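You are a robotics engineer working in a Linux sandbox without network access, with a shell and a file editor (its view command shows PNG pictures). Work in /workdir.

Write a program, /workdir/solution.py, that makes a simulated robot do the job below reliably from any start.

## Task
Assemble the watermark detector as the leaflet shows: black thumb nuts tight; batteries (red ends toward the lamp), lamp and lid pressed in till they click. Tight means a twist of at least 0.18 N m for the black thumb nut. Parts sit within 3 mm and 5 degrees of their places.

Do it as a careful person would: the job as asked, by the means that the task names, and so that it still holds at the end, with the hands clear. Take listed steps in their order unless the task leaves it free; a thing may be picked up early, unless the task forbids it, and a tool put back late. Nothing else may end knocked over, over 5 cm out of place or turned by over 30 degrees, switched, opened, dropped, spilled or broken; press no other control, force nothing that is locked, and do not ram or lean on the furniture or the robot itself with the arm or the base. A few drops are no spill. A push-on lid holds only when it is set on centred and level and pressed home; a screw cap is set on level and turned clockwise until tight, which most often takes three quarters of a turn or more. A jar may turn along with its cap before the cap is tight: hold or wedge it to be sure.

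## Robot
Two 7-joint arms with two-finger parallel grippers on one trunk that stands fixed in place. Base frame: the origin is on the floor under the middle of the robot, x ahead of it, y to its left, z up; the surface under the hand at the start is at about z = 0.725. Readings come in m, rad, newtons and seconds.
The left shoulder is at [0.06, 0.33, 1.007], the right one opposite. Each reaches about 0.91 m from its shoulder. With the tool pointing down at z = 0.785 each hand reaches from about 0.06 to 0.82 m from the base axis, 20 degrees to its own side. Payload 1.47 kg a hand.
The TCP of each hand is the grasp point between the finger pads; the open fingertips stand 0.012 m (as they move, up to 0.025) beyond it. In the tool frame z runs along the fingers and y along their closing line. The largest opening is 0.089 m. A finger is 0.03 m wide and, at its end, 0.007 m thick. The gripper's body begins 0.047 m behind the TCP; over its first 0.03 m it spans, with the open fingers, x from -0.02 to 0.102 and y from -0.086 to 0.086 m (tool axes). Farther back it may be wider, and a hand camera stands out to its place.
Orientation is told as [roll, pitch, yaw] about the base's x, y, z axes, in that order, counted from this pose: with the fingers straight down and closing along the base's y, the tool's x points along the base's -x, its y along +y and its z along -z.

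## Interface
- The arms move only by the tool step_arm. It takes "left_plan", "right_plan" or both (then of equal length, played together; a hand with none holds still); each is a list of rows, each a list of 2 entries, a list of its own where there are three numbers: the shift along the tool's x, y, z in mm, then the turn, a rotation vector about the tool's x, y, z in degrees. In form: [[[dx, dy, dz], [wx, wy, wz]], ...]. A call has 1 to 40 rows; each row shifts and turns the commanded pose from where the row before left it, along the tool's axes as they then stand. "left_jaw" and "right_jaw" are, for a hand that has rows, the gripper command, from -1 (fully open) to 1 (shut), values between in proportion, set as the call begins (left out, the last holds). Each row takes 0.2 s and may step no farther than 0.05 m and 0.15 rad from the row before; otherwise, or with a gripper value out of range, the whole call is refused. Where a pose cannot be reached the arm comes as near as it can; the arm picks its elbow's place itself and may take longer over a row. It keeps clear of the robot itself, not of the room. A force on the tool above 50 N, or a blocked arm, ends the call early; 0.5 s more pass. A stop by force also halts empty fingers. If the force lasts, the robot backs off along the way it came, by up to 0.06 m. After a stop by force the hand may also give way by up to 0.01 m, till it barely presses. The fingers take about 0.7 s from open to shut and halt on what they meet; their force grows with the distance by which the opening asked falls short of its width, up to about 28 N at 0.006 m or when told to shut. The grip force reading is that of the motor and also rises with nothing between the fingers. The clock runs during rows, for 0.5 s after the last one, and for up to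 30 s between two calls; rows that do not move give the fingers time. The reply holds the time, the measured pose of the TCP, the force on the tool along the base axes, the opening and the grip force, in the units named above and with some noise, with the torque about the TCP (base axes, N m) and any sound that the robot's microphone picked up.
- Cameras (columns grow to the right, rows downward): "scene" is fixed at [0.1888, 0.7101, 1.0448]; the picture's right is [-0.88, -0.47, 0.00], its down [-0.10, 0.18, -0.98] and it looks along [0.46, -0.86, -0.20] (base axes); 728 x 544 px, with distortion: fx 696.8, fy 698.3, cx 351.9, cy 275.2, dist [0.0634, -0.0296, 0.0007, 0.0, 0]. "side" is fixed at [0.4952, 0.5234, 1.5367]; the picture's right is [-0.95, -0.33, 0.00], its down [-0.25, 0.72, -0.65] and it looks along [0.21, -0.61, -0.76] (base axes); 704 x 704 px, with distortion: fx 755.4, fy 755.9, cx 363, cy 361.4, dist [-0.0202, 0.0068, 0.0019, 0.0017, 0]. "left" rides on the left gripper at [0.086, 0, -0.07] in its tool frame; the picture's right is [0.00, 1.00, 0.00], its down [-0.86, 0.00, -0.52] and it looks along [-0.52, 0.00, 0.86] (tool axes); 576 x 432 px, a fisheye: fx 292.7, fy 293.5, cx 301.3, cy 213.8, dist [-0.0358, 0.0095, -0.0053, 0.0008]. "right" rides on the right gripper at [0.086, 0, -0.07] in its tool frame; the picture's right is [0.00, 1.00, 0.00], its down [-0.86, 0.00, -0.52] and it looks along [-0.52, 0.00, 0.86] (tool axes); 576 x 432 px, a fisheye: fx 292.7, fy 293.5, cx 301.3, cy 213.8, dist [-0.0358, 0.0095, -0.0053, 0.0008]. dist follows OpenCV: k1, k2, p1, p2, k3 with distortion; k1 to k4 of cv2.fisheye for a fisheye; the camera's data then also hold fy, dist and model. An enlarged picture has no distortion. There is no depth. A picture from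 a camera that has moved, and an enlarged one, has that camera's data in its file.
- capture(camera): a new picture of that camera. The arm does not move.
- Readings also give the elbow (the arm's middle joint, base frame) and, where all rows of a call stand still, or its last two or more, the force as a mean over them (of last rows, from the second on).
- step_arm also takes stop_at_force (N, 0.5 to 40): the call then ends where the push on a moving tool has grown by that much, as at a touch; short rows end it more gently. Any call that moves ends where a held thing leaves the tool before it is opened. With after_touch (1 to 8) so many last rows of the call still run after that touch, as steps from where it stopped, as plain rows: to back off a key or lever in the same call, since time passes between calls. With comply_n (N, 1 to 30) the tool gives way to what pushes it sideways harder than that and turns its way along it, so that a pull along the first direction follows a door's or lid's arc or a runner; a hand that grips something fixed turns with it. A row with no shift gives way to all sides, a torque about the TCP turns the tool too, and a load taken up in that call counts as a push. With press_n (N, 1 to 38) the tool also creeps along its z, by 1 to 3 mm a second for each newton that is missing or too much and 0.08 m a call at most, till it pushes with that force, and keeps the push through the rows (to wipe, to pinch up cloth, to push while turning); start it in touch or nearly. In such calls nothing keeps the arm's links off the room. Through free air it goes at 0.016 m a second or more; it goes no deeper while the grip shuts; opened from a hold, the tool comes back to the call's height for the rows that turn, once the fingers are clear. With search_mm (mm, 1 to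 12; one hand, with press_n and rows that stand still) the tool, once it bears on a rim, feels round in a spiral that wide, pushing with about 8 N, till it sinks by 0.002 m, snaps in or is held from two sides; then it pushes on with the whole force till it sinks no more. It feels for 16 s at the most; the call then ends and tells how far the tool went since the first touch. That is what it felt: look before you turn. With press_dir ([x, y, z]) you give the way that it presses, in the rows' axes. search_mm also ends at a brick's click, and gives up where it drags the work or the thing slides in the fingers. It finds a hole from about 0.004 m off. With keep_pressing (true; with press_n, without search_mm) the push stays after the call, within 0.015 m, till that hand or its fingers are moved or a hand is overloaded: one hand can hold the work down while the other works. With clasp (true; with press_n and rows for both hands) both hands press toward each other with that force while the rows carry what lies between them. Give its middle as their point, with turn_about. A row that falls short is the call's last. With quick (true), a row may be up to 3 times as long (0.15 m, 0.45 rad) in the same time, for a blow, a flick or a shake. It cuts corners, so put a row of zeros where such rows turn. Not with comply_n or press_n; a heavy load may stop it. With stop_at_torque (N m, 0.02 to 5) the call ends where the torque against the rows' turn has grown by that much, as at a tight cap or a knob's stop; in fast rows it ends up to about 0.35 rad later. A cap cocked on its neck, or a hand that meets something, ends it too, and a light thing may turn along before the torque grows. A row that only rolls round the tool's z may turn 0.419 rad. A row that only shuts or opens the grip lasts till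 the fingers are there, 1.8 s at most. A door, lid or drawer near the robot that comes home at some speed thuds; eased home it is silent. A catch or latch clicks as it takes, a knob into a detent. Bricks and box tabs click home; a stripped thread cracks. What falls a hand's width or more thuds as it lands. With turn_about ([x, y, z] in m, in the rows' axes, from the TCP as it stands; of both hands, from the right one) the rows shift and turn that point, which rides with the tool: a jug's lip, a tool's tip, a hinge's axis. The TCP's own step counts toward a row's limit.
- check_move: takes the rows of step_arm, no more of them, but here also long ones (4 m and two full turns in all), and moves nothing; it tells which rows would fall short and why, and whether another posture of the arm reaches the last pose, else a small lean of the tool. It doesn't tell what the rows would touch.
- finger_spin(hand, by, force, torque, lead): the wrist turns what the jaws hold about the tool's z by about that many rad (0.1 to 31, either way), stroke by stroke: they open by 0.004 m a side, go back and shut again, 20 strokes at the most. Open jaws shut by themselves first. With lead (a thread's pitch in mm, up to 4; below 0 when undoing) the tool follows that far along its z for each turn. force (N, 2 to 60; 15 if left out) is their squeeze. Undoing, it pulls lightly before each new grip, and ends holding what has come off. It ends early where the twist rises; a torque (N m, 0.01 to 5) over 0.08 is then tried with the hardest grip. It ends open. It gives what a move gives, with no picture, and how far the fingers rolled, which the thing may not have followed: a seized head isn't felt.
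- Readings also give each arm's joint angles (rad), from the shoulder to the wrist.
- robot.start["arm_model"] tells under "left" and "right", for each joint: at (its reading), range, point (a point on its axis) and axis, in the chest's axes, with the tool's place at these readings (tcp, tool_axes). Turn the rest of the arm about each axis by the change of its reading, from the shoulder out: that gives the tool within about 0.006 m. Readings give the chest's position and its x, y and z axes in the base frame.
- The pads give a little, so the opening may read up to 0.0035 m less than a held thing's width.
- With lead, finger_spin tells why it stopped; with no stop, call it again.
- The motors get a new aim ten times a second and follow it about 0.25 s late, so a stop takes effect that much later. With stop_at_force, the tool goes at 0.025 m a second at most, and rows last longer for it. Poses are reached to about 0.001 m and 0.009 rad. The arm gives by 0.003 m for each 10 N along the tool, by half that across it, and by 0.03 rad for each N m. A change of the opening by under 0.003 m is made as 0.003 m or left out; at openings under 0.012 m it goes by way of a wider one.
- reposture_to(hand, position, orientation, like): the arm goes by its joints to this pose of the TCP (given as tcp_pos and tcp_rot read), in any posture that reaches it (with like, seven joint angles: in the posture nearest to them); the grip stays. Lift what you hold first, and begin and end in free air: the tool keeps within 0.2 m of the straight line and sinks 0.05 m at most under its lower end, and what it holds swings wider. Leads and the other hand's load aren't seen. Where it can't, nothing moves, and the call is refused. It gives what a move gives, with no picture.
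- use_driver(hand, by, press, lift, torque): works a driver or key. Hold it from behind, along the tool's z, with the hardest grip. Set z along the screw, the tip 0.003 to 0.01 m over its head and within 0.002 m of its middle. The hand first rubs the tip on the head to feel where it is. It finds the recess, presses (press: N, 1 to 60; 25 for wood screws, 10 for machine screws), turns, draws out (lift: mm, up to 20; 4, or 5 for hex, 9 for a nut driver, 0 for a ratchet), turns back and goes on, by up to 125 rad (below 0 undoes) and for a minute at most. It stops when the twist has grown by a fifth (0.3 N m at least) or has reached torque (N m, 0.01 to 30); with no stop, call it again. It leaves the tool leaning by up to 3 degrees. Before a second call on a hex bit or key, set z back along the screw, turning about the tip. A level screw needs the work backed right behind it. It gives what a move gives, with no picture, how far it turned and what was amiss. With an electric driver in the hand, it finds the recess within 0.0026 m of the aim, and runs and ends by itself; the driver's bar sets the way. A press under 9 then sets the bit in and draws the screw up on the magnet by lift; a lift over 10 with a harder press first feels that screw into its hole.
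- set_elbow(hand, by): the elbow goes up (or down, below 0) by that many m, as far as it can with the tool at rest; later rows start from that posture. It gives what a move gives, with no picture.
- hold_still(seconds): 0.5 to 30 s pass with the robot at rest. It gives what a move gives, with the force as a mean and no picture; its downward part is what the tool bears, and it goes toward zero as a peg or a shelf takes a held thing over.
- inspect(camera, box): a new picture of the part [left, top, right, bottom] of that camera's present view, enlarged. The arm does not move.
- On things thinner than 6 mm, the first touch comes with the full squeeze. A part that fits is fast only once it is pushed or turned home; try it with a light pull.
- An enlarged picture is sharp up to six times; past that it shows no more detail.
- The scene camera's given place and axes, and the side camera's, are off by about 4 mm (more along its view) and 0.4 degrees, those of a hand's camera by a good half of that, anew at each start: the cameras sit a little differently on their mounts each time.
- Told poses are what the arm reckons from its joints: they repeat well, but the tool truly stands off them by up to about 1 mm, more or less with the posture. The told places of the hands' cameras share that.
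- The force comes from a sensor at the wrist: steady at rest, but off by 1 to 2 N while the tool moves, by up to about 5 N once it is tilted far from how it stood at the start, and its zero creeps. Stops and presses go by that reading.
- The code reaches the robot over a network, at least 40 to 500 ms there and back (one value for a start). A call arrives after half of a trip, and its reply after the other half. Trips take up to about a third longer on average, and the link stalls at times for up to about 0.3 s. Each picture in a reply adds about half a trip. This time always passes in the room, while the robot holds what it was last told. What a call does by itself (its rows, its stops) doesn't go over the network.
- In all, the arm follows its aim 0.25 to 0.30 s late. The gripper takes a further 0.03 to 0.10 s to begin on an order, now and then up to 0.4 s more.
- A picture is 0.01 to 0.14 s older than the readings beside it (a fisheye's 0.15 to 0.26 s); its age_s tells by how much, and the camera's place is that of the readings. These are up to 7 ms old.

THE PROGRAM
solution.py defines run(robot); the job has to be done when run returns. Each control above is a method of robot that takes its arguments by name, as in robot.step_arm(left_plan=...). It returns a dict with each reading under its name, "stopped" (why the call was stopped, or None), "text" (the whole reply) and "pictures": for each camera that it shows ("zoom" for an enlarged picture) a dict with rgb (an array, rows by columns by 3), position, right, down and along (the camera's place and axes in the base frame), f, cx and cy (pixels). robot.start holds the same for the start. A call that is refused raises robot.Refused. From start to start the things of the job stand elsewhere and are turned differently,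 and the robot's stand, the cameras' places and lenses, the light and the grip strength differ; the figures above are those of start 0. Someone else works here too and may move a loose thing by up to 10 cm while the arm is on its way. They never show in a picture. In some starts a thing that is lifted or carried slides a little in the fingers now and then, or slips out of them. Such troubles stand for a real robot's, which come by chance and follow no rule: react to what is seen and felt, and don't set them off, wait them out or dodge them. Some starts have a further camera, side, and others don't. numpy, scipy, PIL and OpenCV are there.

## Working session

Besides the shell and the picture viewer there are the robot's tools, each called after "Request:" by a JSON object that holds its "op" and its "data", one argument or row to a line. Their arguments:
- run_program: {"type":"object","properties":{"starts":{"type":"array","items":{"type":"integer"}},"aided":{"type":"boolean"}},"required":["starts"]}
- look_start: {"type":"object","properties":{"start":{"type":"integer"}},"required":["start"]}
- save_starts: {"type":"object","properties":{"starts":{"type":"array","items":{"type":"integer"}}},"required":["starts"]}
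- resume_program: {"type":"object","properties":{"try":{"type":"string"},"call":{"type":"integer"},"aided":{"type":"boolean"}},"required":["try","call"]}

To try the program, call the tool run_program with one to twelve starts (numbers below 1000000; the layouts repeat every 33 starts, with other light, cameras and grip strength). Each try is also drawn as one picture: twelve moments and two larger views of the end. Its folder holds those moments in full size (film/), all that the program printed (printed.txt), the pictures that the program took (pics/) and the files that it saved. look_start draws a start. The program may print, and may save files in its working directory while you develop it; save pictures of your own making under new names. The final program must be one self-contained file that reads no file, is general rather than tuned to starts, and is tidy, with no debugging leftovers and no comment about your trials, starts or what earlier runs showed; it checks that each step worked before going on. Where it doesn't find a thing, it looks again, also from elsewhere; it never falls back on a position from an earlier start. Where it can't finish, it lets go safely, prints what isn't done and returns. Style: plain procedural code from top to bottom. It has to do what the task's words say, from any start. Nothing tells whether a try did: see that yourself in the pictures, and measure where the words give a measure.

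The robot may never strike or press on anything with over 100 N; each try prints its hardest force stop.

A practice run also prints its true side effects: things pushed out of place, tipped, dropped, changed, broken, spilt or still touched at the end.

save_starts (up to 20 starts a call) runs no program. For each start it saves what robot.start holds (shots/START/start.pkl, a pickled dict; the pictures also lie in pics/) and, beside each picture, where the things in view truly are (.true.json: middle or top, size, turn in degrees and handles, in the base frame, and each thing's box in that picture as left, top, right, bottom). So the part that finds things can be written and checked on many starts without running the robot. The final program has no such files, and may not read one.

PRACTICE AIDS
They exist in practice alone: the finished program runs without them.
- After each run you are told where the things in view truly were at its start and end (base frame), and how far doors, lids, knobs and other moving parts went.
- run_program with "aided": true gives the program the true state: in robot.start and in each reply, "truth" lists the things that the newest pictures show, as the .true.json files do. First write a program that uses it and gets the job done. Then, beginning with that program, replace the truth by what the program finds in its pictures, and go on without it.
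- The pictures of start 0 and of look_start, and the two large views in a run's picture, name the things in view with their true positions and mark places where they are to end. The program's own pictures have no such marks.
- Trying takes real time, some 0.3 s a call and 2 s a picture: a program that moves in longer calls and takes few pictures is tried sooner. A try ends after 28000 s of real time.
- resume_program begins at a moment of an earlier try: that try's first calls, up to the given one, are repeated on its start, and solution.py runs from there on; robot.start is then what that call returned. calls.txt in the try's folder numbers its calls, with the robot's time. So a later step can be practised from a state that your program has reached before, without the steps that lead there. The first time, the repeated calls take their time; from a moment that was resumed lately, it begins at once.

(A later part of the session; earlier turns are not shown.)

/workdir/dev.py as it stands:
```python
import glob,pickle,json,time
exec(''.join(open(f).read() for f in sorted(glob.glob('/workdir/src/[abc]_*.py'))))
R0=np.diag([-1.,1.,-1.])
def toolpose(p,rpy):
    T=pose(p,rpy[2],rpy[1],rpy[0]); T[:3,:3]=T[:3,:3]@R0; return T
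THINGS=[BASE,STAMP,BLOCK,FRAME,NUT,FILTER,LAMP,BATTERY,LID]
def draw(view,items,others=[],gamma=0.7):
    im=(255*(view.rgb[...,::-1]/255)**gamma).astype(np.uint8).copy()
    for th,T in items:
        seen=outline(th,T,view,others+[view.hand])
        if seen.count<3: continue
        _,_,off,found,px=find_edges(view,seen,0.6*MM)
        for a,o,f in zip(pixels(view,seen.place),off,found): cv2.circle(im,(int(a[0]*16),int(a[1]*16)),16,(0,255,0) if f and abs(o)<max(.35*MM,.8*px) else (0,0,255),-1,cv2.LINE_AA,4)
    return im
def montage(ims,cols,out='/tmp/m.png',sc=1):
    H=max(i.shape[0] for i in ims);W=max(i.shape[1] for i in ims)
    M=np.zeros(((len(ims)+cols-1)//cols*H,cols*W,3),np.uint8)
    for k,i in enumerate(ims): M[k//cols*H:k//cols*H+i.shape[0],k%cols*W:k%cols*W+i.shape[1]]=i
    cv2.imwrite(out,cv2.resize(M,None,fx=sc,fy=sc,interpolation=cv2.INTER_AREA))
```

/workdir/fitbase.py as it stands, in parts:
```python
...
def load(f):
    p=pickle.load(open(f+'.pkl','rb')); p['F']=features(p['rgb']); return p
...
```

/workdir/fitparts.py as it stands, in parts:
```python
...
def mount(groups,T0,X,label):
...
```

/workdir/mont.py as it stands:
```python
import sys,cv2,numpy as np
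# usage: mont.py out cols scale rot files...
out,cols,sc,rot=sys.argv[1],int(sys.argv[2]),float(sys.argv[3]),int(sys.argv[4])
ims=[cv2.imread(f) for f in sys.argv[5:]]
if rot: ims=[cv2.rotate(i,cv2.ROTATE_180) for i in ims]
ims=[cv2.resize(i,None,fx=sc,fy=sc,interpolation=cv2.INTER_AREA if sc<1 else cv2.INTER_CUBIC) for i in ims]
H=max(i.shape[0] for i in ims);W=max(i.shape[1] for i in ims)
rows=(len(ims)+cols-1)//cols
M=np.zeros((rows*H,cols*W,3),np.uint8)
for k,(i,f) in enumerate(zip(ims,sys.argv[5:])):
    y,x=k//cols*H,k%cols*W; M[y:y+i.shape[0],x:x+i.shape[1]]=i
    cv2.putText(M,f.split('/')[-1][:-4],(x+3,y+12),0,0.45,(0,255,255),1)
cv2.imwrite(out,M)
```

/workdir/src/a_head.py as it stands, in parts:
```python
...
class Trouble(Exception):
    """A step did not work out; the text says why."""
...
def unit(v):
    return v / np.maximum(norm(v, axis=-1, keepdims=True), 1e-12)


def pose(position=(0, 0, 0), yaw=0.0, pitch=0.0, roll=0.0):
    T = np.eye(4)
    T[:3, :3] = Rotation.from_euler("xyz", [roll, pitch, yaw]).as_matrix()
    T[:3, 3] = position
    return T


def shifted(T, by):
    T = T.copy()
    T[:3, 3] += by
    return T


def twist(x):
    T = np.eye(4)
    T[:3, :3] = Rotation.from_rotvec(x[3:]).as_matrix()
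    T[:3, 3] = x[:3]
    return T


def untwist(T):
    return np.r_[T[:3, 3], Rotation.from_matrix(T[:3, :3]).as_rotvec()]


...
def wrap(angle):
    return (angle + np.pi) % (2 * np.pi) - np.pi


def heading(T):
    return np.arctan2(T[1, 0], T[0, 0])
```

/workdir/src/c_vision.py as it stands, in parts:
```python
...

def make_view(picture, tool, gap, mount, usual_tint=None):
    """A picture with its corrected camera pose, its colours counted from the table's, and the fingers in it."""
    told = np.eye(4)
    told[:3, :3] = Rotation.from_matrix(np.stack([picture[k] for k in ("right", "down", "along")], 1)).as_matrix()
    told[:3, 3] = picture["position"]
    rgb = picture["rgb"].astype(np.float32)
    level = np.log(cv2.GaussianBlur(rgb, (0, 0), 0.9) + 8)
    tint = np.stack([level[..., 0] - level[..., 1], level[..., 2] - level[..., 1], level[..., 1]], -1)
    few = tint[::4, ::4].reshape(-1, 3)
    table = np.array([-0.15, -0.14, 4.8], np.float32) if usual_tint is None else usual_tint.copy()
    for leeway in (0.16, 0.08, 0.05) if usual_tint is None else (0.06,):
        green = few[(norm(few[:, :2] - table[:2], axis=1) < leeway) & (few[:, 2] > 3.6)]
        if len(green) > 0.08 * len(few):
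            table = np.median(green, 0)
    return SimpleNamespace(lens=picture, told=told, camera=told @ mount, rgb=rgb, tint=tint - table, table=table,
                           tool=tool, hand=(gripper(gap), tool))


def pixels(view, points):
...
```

```bash
cd /workdir
cat > src/d_motion.py <<'EOF'
# ---------------------------------------------------------------- moving

world = SimpleNamespace()
FINGERS_DOWN = np.diag([-1.0, 1.0, -1.0, 1.0])
SHOULDER = {"left": np.array([0.06, 0.33, 1.007]), "right": np.array([0.06, -0.33, 1.007])}
UPPER_ARM, FOREARM, WRIST_OFFSET, WRIST_TO_TCP = 0.2977, 0.3512, 0.076, 0.247
WIDE_OPEN = 0.089
TRAVEL = TABLE + 0.15
STILL = [[0.0, 0.0, 0.0], [0.0, 0.0, 0.0]]


def tool(hand):
    roll, pitch, yaw = world.reading[hand + "_tcp_rot"]
    return pose(world.reading[hand + "_tcp_pos"], yaw, pitch, roll) @ FINGERS_DOWN


def opening(hand):
    return world.reading[hand + "_finger_gap"]


def dot(a, b):
    return (a * b).sum(-1, keepdims=True)


def wrist(hand, position, z):
    """With the elbow up: the arm's stretch as a share of its length, the tool's x where the last joint is in the
    middle of its range, and the cosine between forearm and tool."""
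    flange = position - WRIST_TO_TCP * z - SHOULDER[hand]
    forearm = unit(flange)
    for _ in range(3):
        ahead = unit(forearm - dot(forearm, z) * z)
        line = flange - WRIST_OFFSET * ahead
        length = norm(line, axis=-1, keepdims=True)
        bend = 0.22 + np.arccos(np.clip((length ** 2 + FOREARM ** 2 - UPPER_ARM ** 2) / (2 * length * FOREARM), -1, 1))
        forearm = unit(line) * np.cos(bend) - unit(UP - dot(UP, unit(line)) * unit(line)) * np.sin(bend)
    return length[..., 0] / (UPPER_ARM + FOREARM), ahead, dot(forearm, z)[..., 0]


def roll_of(hand, T):
    ahead = wrist(hand, T[..., :3, 3], T[..., :3, 2])[1]
    return np.arctan2(-dot(ahead, T[..., :3, 1]), dot(ahead, T[..., :3, 0]))[..., 0]


def strain(hand, T):
    """What it costs the arm to hold these tool poses: 0 at ease, infinite out of reach."""
    stretch, _, in_line = wrist(hand, T[..., :3, 3], T[..., :3, 2])
    roll = np.abs(roll_of(hand, T))
    cost = np.maximum(stretch - 0.93, 0) * 25 + np.maximum(roll - 2.6, 0) * 3
    return np.where((stretch < 0.985) & (roll < 2.95) & (in_line < 0.93), cost, np.inf)


def rolled(hand, position, z, roll):
    """The tool pose at this place, pointing along z, with the last joint rolled so far."""
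    ahead = wrist(hand, np.array(position), z)[1]
    x = ahead * np.cos(roll) + np.cross(z, ahead) * np.sin(roll)
    T = np.eye(4)
    T[:3] = np.stack([x, np.cross(z, x), z, position], 1)
    return T


def straight(start, end, step, turn=0.1):
    """Poses at even steps from start to end."""
    by = untwist(inv(start) @ end)
    count = int(max(norm(by[:3]) / step, norm(by[3:]) / turn)) + 1
    return [start @ twist(by * (i + 1) / count) for i in range(count)]


def swing(hand, start, end, step):
    """Poses from start to end that turn the way round which the last joint allows."""
    joint = world.reading[hand + "_joint angles"][6] * (1 if hand == "right" else -1)
    first, last = joint + wrap(roll_of(hand, start) - joint), roll_of(hand, end)
    tilt = norm(end[:3, 2] - start[:3, 2])
    count = int(max(norm(end[:3, 3] - start[:3, 3]) / step, abs(last - first) / 0.12, tilt / 0.08)) + 1
    path = []
    for share in np.arange(1, count + 1) / count:
        between = start + (end - start) * share
        T = rolled(hand, between[:3, 3], unit(between[:3, 2]), first + (last - first) * share)
        path += straight(path[-1] if path else start, T, 0.048, 0.145)
    return path


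def play(hand, path, gap=None, settle=0, **options):
    """Runs the hand along the poses; gap is the opening asked of the fingers. Tells whether it was stopped."""
    poses = [world.aim[hand]] + list(path)
    steps = [untwist(inv(a) @ b) for a, b in zip(poses, poses[1:])]
    rows = [[(s[:3] / MM).tolist(), (s[3:] / DEG).tolist()] for s in steps] + [STILL] * settle
    if gap is not None:
        options[hand + "_jaw"] = float(np.clip(1 - 2 * gap / WIDE_OPEN, -1, 1))
    for first in range(0, len(rows), 40):
        world.reading = world.robot.step_arm(**{hand + "_plan": rows[first:first + 40]}, **options)
        if world.reading["stopped"]:
            break
    stopped = bool(world.reading["stopped"])
    world.aim[hand] = tool(hand) if stopped or "press_n" in options else poses[-1]
    return stopped


def move(hand, target, step=0.03, **options):
    return play(hand, straight(world.aim[hand], target, step), **options)


def at_height(T, z):
    return shifted(T, UP * (z - T[2, 3]))


def travel(hand, target, gap=None, step=0.04):
    """Goes up, across and down to the target, and comes to rest there."""
    start = world.aim[hand]
    high_start, high_end = (at_height(T, max(T[2, 3], TRAVEL)) for T in (start, target))
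    near = untwist(inv(start) @ target)
    if norm(near[:3]) < 0.03 and norm(near[3:]) < 0.3:
        path = straight(start, target, step)
    else:
        path = straight(start, high_start, step) + swing(hand, high_start, high_end, step)
        path += straight(high_end, target, step)
    if play(hand, path, gap, settle=2):
        raise Trouble(f"the {hand} hand was stopped on its way ({world.reading['stopped']})")
    off = untwist(inv(tool(hand)) @ target)
    if norm(off[:3]) > 4 * MM or norm(off[3:]) > 3 * DEG:
        world.aim[hand] = tool(hand)
        raise Trouble(f"the {hand} hand did not get where it was sent")


def park(hand):
    side = 1 if hand == "left" else -1
    target = rolled(hand, (0.36, 0.44 * side, TABLE + 0.27), -UP, 0.0)
    if norm(world.aim[hand][:3, 3] - target[:3, 3]) > 0.02:
        travel(hand, rolled(hand, target[:3, 3], -UP, np.clip(roll_of(hand, world.aim[hand]), -1.5, 1.5)))


def use(hand):
    park("right" if hand == "left" else "left")


def home_in(hand, target, within=0.3 * MM, tries=6):
    """The joints stick and slip by about a millimetre: nudges the aim till the measured pose is on target."""
    for _ in range(tries):
        now = tool(hand)
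        shift = target[:3, 3] - now[:3, 3]
        turn = Rotation.from_matrix(target[:3, :3] @ now[:3, :3].T).as_rotvec()
        if norm(shift[:2]) < within and abs(shift[2]) < 0.7 * MM and norm(turn) < 0.4 * DEG:
            return
        aim = shifted(world.aim[hand], shift * (1.0 if norm(shift) > 1.5 * MM else 0.7))
        aim[:3, :3] = Rotation.from_rotvec(0.8 * turn).as_matrix() @ aim[:3, :3]
        move(hand, aim, settle=1)


def look(hand, point=None, radius=None):
    """A view from the hand's camera: all of it, or enlarged round the point."""
    if point is None:
        picture = world.robot.capture(camera=hand)["pictures"][hand]
    else:
        camera = tool(hand) @ world.camera_in_tool[hand] @ world.mount[hand]
        lens = world.lens[hand]
        height, width = lens["rgb"].shape[:2]
        middle = pixels(SimpleNamespace(lens=lens, camera=camera), point)
        half = int(np.clip(lens["f"] * np.arctan2(radius, norm(point - camera[:3, 3])), 48, 170))
        u, v = (int(np.clip(m, half, size - half)) for m, size in zip(middle, (width, height)))
        box_asked = [u - half, v - half, u + half, v + half]
        picture = world.robot.inspect(camera=hand, box=box_asked)["pictures"]["zoom"]
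    return picture


EOF
python3 - <<'EOF'
import pickle,numpy as np
d=pickle.load(open('/workdir/runs/010_start24/base0.pkl','rb'))
print({k:v for k,v in d.items() if k!='rgb'}, d['rgb'].shape)
d=pickle.load(open('/workdir/runs/010_start24/plug1.pkl','rb'))
print({k:v for k,v in d.items() if k!='rgb'}, d['rgb'].shape)
d=pickle.load(open('/workdir/runs/003_start0/z1.pkl','rb'))
print({k:v for k,v in d.items() if k!='rgb'}, d['rgb'].shape)
EOF
sed -n '/^def run/,$p' runs/003_start0/solution.py
```

```text
{'position': array([0.4774, 0.1762, 0.9124]), 'right': array([ 0.9838, -0.1788,  0.0056]), 'down': array([-0.1558, -0.8412,  0.5178]), 'along': array([-0.0879, -0.5103, -0.8555]), 'f': 467.1, 'cx': 288.5, 'cy': 287.4, 'age_s': 0.187, 'tcp': (array([0.4623, 0.0915, 0.8412]), array([[ 0.17726163,  0.98416034,  0.00259796],
       [ 0.98416173, -0.17725528, -0.0025001 ],
       [-0.002     ,  0.00299999, -0.9999935 ]])), 'gap': 0.0887} (576, 576, 3)
{'position': array([0.648 , 0.0149, 0.9293]), 'right': array([-0.9859, -0.1676, -0.0043]), 'down': array([-0.1455,  0.8419,  0.5197]), 'along': array([-0.0835,  0.5129, -0.8544]), 'f': 1685.0, 'cx': 289.3, 'cy': 286.3, 'age_s': 0.197, 'tcp': (array([0.6327, 0.0996, 0.8594]), array([[ 1.70368207e-01, -9.85380261e-01,  6.44643550e-04],
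       [-9.85378442e-01, -1.70366492e-01,  2.14112705e-03],
       [-1.99999867e-03, -9.99997833e-04, -9.99997500e-01]])), 'gap': 0.0887} (576, 576, 3)
{'position': array([0.5929, 0.0598, 1.0488]), 'right': array([-4.0e-04,  1.0e+00,  1.7e-03]), 'down': array([ 0.5575, -0.0012,  0.8301]), 'along': array([ 0.8301,  0.0012, -0.5575]), 'f': 593.8, 'cx': 578.5, 'cy': 512.1, 'age_s': 0.192} (576, 576, 3)
def run(robot):
    init(robot)
    r=robot.inspect(camera='side',box=[0,130,330,560]); print(r['text']); save('z_side',r['pictures']['zoom'])
    print({k:(v.shape if k=='rgb' else v) for k,v in r['pictures']['zoom'].items()})
    r=go('left',[0.45,0.40,1.05]); print(r['text'])
    r=go('right',[0.70,0.06,1.02],down(0,-25)); print(r['text'])
    r=robot.capture(camera='right'); save('c0',r['pictures']['right']); print(r['text'])
    for i,b in enumerate([[150,100,450,325],[100,60,300,210],[280,60,480,210],[100,180,300,330],[280,180,480,330]]):
        r=robot.inspect(camera='right',box=b); save(f'z{i}',r['pictures']['zoom'])
        print({k:(v.shape if k=='rgb' else v) for k,v in r['pictures']['zoom'].items()})
    print(r.keys()); print(r.get('truth'))
```

```bash
cd /workdir && python3 - <<'EOF'
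s=open('src/d_motion.py').read()
i=s.index('def look(hand')
s=s[:i]+'''def look(hand, point=None, radius=None):
    """A view from the hand's camera: all of it, or enlarged round the point."""
    if point is None:
        picture = world.robot.capture(camera=hand)["pictures"][hand]
    else:
        camera = tool(hand) @ world.camera_in_tool[hand] @ world.mount[hand]
        lens = world.lens[hand]
        height, width = lens["rgb"].shape[:2]
        middle = pixels(SimpleNamespace(lens=lens, camera=camera), point)
        half = int(np.clip(lens["f"] * np.arctan2(radius, norm(point - camera[:3, 3])), 48, 170))
        u, v = (int(np.clip(m, half, size - half)) for m, size in zip(middle, (width, height)))
        picture = world.robot.inspect(camera=hand, box=[u - half, v - half, u + half, v + half])["pictures"]["zoom"]
    return make_view(picture, camera_of(picture) @ inv(world.camera_in_tool[hand]), opening(hand), world.mount[hand],
                     world.tint.get(hand))


'''
open('src/d_motion.py','w').write(s)
s=open('src/c_vision.py').read()
s=s.replace('''def make_view(picture, tool, gap, mount, usual_tint=None):
    """A picture with its corrected camera pose, its colours counted from the table's, and the fingers in it."""
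    told = np.eye(4)
    told[:3, :3] = Rotation.from_matrix(np.stack([picture[k] for k in ("right", "down", "along")], 1)).as_matrix()
    told[:3, 3] = picture["position"]
''','''def camera_of(picture):
    T = pose(picture["position"])
    T[:3, :3] = Rotation.from_matrix(np.stack([picture[k] for k in ("right", "down", "along")], 1)).as_matrix()
    return T


def make_view(picture, tool, gap, mount, usual_tint=None):
    """A picture with its corrected camera pose, its colours counted from the table's, and the fingers in it."""
    told = camera_of(picture)
''')
open('src/c_vision.py','w').write(s)
EOF
python3 - <<'EOF'
from dev import *
exec(open('src/d_motion.py').read())
for s in (0,4,8,12,20,24):
    d=pickle.load(open(f'shots/{s}/start.pkl','rb')); world.reading=d
    for h in HANDS:
        T=tool(h); print(s,h,wrist(h,T[:3,3],T[:3,2])[0::2],roll_of(h,T).round(2),d[h+'_joint angles'][6], untwist(inv(T)@camera_of(d['pictures'][h])).round(4))
EOF
python3 mont.py /tmp/m.png 4 0.6 0 runs/010_start24/{frame0,frame1,nut0,nut1,rest0,rest1,slide0,plug1}.png
```

```text
0 left (np.float64(0.6051686962887032), array(0.38398108)) 2.87 -2.796 [ 8.6300e-02 -4.0000e-04 -7.0200e-02 -4.2780e-01 -4.2450e-01  1.5274e+00]
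0 right (np.float64(0.6977861497796342), array(0.24342091)) -2.68 -2.478 [ 8.5600e-02 -3.0000e-04 -7.1400e-02 -4.2760e-01 -4.2400e-01  1.5273e+00]
4 left (np.float64(0.7448580030624148), array(0.32764618)) 3.1 -2.543 [ 8.5100e-02  6.0000e-04 -6.9700e-02 -4.2540e-01 -4.2680e-01  1.5296e+00]
4 right (np.float64(0.7318481498501157), array(0.38642023)) -2.96 -2.562 [ 8.5700e-02  5.0000e-04 -7.1700e-02 -4.2410e-01 -4.2680e-01  1.5306e+00]
8 left (np.float64(0.6301771112758136), array(0.27395469)) 2.79 -2.705 [ 8.6300e-02 -3.0000e-04 -7.0000e-02 -4.2680e-01 -4.2690e-01  1.5277e+00]
8 right (np.float64(0.7095518155498919), array(0.20957542)) -2.68 -2.48 [ 8.5700e-02  1.0000e-04 -7.1400e-02 -4.2560e-01 -4.2640e-01  1.5284e+00]
12 left (np.float64(0.6637664871650992), array(0.37477569)) 2.91 -2.534 [ 8.5500e-02 -8.0000e-04 -6.9800e-02 -4.2470e-01 -4.2650e-01  1.5274e+00]
12 right (np.float64(0.6971970289522227), array(0.30031935)) -2.64 -2.616 [ 8.5500e-02 -1.0000e-04 -7.1800e-02 -4.2370e-01 -4.2640e-01  1.5282e+00]
20 left (np.float64(0.600841987622663), array(0.34205895)) -3.1 2.78 [ 8.6300e-02 -7.0000e-04 -7.0100e-02 -4.2690e-01 -4.2480e-01  1.5278e+00]
20 right (np.float64(0.713223793873949), array(0.19313041)) -2.45 -2.459 [ 8.5500e-02  2.0000e-04 -7.1300e-02 -4.2700e-01 -4.2520e-01  1.5285e+00]
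24 left (np.float64(0.7675343516702867), array(0.29737018)) -3.08 -2.761 [ 8.500e-02  1.000e-04 -6.990e-02 -4.275e-01 -4.260e-01  1.531e+00]
24 right (np.float64(0.7272259779954516), array(0.33773388)) -2.56 -2.562 [ 0.0857 -0.     -0.0713 -0.4287 -0.4277  1.5306]
```

View /tmp/m.png

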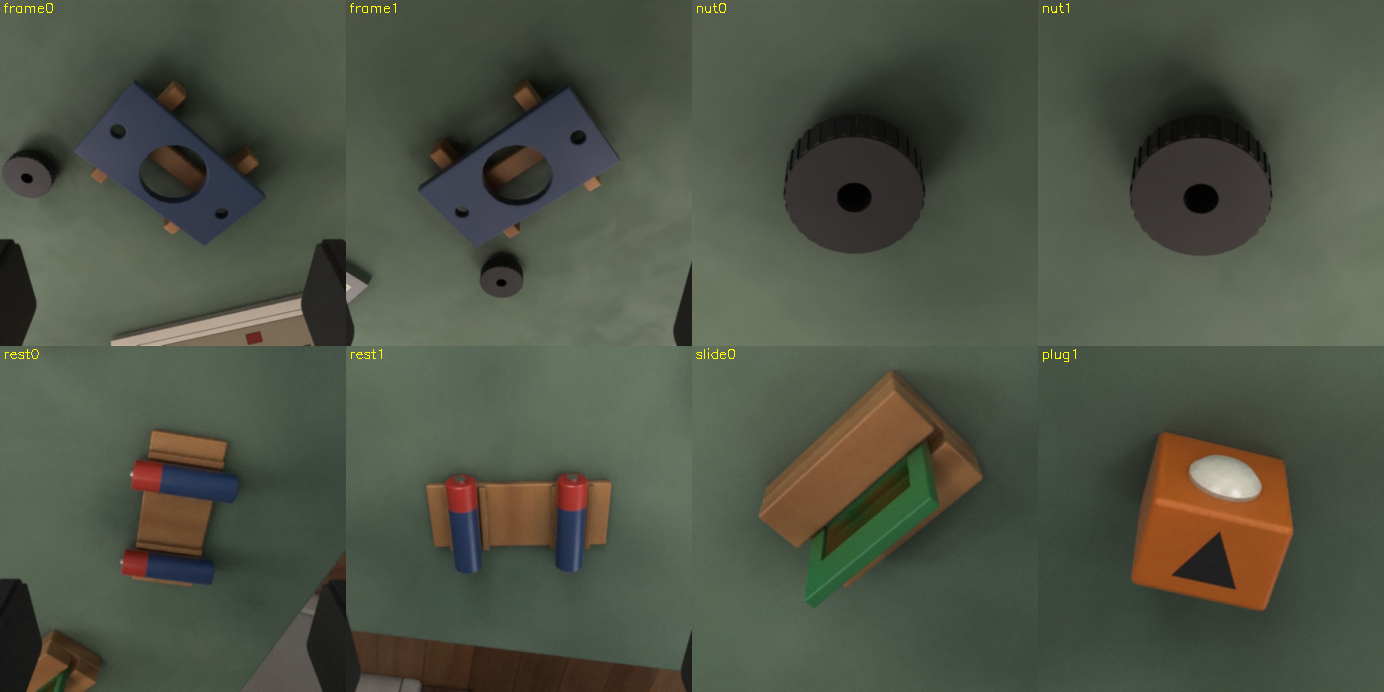

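```bash
cd /workdir && python3 - <<'EOF'
from dev import *
for f in sorted(glob.glob('runs/010_start24/*[0-9].pkl')):
    d=pickle.load(open(f,'rb')); T=np.eye(4); T[:3,3],T[:3,:3]=d['tcp']
    print(f.split('/')[-1],T[:3,3],round(heading(T)/DEG),(untwist(inv(T)@camera_of(d))*1000).round(1))
EOF
sed -n '/^def run/,$p' runs/010_start24/solution.py
```

```text
base0.pkl [0.4623 0.0915 0.8412] 80 [ 8.5900e+01  1.0000e-01 -7.1400e+01 -4.2670e+02 -4.2350e+02  1.5309e+03]
base1.pkl [0.469  0.1307 0.9097] 80 [ 8.5900e+01 -1.0000e-01 -7.1300e+01 -4.2630e+02 -4.2430e+02  1.5312e+03]
base2.pkl [0.4781 0.1959 1.0154] 80 [ 8.5900e+01  4.0000e-01 -7.1400e+01 -4.2460e+02 -4.2450e+02  1.5311e+03]
base3.pkl [0.4417 0.082  0.8489] 170 [ 8.5500e+01  2.0000e-01 -7.1500e+01 -4.2840e+02 -4.2590e+02  1.5311e+03]
base4.pkl [0.4764 0.0751 0.849 ] -10 [ 8.5500e+01 -1.0000e-01 -7.1200e+01 -4.2220e+02 -4.2670e+02  1.5301e+03]
base5.pkl [0.4679 0.0264 0.9082] -80 [ 8.5500e+01 -2.0000e-01 -7.1400e+01 -4.2530e+02 -4.2960e+02  1.5294e+03]
block0.pkl [ 0.3448 -0.164   0.8277] 159 [ 8.5500e+01 -3.0000e-01 -7.1500e+01 -4.2910e+02 -4.2630e+02  1.5296e+03]
block1.pkl [ 0.3609 -0.1412  0.8532] 80 [ 8.5800e+01  1.0000e-01 -7.1300e+01 -4.2560e+02 -4.2450e+02  1.5318e+03]
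block2.pkl [ 0.4005 -0.1618  0.8791] 10 [ 8.5700e+01 -2.0000e-01 -7.1500e+01 -4.2350e+02 -4.2480e+02  1.5293e+03]
frame0.pkl [ 0.5884 -0.067   0.8317] 160 [ 8.5500e+01 -1.0000e-01 -7.1600e+01 -4.2950e+02 -4.2500e+02  1.5305e+03]
frame1.pkl [ 0.6035 -0.0423  0.8585] 80 [ 8.5900e+01 -1.0000e-01 -7.1500e+01 -4.2610e+02 -4.2350e+02  1.5298e+03]
frame2.pkl [ 0.6416 -0.0619  0.8842] 10 [  85.6    0.   -71.2 -423.  -425.9 1531.1]
g0.pkl [0.4695 0.1899 0.9852] -152 [  73.   775.5  -65.2 1362.1  -16.6  -16.9]
g1.pkl [0.4697 0.1897 0.9856] -62 [-776.3   68.8  -63.5 1060.8 1045.9 1285.3]
g2.pkl [0.4699 0.1898 0.9845] -62 [-776.3   69.   -64.6 1060.8 1045.9 1285.3]
g3.pkl [0.4704 0.1901 0.9849] -62 [-776.3   69.6  -64.2 1060.8 1045.9 1285.3]
lid0.pkl [0.3539 0.2351 0.827 ] -160 [ 8.5200e+01 -5.0000e-01 -7.0300e+01 -4.2910e+02 -4.2710e+02  1.5294e+03]
lid1.pkl [0.3707 0.2116 0.8523] -80 [ 8.5800e+01 -5.0000e-01 -6.9900e+01 -4.2440e+02 -4.2830e+02  1.5296e+03]
lid2.pkl [0.4089 0.2313 0.8781] -10 [  86.4   -0.   -69.9 -422.6 -426.7 1530.6]
nut0.pkl [ 0.4515 -0.0333  0.8238] 160 [ 8.5500e+01  2.0000e-01 -7.1400e+01 -4.2780e+02 -4.2540e+02  1.5307e+03]
nut1.pkl [ 0.4689 -0.0112  0.8487] 80 [ 8.5900e+01 -1.0000e-01 -7.1400e+01 -4.2420e+02 -4.2480e+02  1.5317e+03]
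nut2.pkl [ 0.5048 -0.0306  0.8753] 10 [ 8.5600e+01 -1.0000e-01 -7.1500e+01 -4.2490e+02 -4.2510e+02  1.5303e+03]
plate0.pkl [ 0.4477 -0.1317  0.8219] 160 [ 8.5500e+01  4.0000e-01 -7.1300e+01 -4.2790e+02 -4.2580e+02  1.5299e+03]
plate1.pkl [ 0.4654 -0.1081  0.8473] 80 [ 8.5900e+01 -1.0000e-01 -7.1100e+01 -4.2620e+02 -4.2420e+02  1.5303e+03]
plate2.pkl [ 0.5028 -0.1283  0.8732] 10 [ 8.5500e+01  2.0000e-01 -7.1400e+01 -4.2290e+02 -4.2600e+02  1.5323e+03]
plug0.pkl [0.6165 0.1229 0.8337] -160 [ 8.510e+01 -2.000e-01 -7.010e+01 -4.266e+02 -4.275e+02  1.531e+03]
plug1.pkl [0.6327 0.0996 0.8594] -80 [ 8.5900e+01 -7.0000e-01 -7.0100e+01 -4.2360e+02 -4.2990e+02  1.5301e+03]
plug2.pkl [0.6707 0.1195 0.8857] -10 [ 8.6300e+01 -2.0000e-01 -7.0000e+01 -4.2300e+02 -4.2710e+02  1.5304e+03]
rest0.pkl [0.4584 0.3247 0.8211] -160 [ 8.5300e+01 -2.0000e-01 -7.0000e+01 -4.2740e+02 -4.2730e+02  1.5312e+03]
rest1.pkl [0.4743 0.3014 0.8482] -80 [ 8.5500e+01 -7.0000e-01 -6.9900e+01 -4.2460e+02 -4.2760e+02  1.5288e+03]
rest2.pkl [0.5121 0.3212 0.8731] -10 [ 8.6300e+01  1.0000e-01 -7.0000e+01 -4.2360e+02 -4.2740e+02  1.5305e+03]
slide0.pkl [0.6024 0.2862 0.8486] -160 [ 8.4700e+01 -3.0000e-01 -6.9800e+01 -4.2810e+02 -4.2780e+02  1.5304e+03]
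slide1.pkl [0.6193 0.2638 0.8737] -80 [ 8.550e+01 -6.000e-01 -6.980e+01 -4.262e+02 -4.287e+02  1.530e+03]
slide2.pkl [0.6562 0.2841 0.8997] -10 [ 8.6400e+01 -4.0000e-01 -7.0200e+01 -4.2280e+02 -4.2610e+02  1.5304e+03]
def run(robot):
    init(robot)
    Z=[[0,0,0],[0,0,0]]
    sc=robot.start['pictures']['scene']
    P=np.array([0.47,0.19,0.985])
    def still(h,n=3,**kw):
        S['last']=robot.step_arm(**{h+'_plan':[Z]*n},**kw)
    def keep(name,r,h):
        pic=r['pictures']['zoom']; pic['tcp']=meas(h); pic['gap']=S['last'][h+'_finger_gap']; save(name,pic)
    go('right',[0.35,-0.45,1.05])
    for n,(yaw,gap) in enumerate(((28,0.04),(118,0.04),(118,0.014),(118,0.089))):
        go('left',P,down(yaw)); still('left',1,left_jaw=max(-1,1-gap/0.0445)); still('left')
        u,v=project(sc,P+[0,0,0.05]); keep(f'g{n}',robot.inspect(camera='scene',box=[int(u-130),max(0,int(v-130)),int(u+130),int(v+130)]),'left')
    T={t['name']:t for t in robot.start['truth']}
    for h,names,yaws in(('left',['grey battery lid','orange lamp plug','green filter slide','battery rest'],(20,100,170)),('right',['stamp plate','clear acrylic block','blue clamp frame','black thumb nut'],(-20,-100,-170))):
        for nm in names:
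            c=np.array(T[nm]['centre'])
            for k,yaw in enumerate(yaws):
                R=down(yaw); cam=c-R@np.array([-0.517,0,0.856])*(0.19+0.03*k); p=cam-R@np.array([0.086,0,-0.07])
                go(h,p,R); still(h)
                w=int(293*(max(T[nm]['size'])*0.7+0.015)/(0.19+0.03*k))
                keep(nm.split()[-1]+str(k),robot.inspect(camera=h,box=[301-w,214-w,301+w,214+w]),h)
            go(h,p+[0,0,0.03],down(yaws[1]))
        go(h,[0.35,0.55 if h=='left' else -0.45,1.05])
    c=np.array(T['detector base']['centre'])-[0,0,0.01]; h='right'
    for k,(yaw,d) in enumerate(((-100,0.17),(-100,0.25),(-100,0.40),(-10,0.18),(-190,0.18),(-260,0.25))):
        R=down(yaw); cam=c-R@np.array([-0.517,0,0.856])*(d+0.02); p=cam-R@np.array([0.086,0,-0.07])
        go(h,p,R); still(h); w=int(293*0.11/(d+0.05))
        keep(f'base{k}',robot.inspect(camera=h,box=[301-w,214-w,301+w,214+w]),h)
    pickle.dump(T,open('T.pkl','wb'))
```

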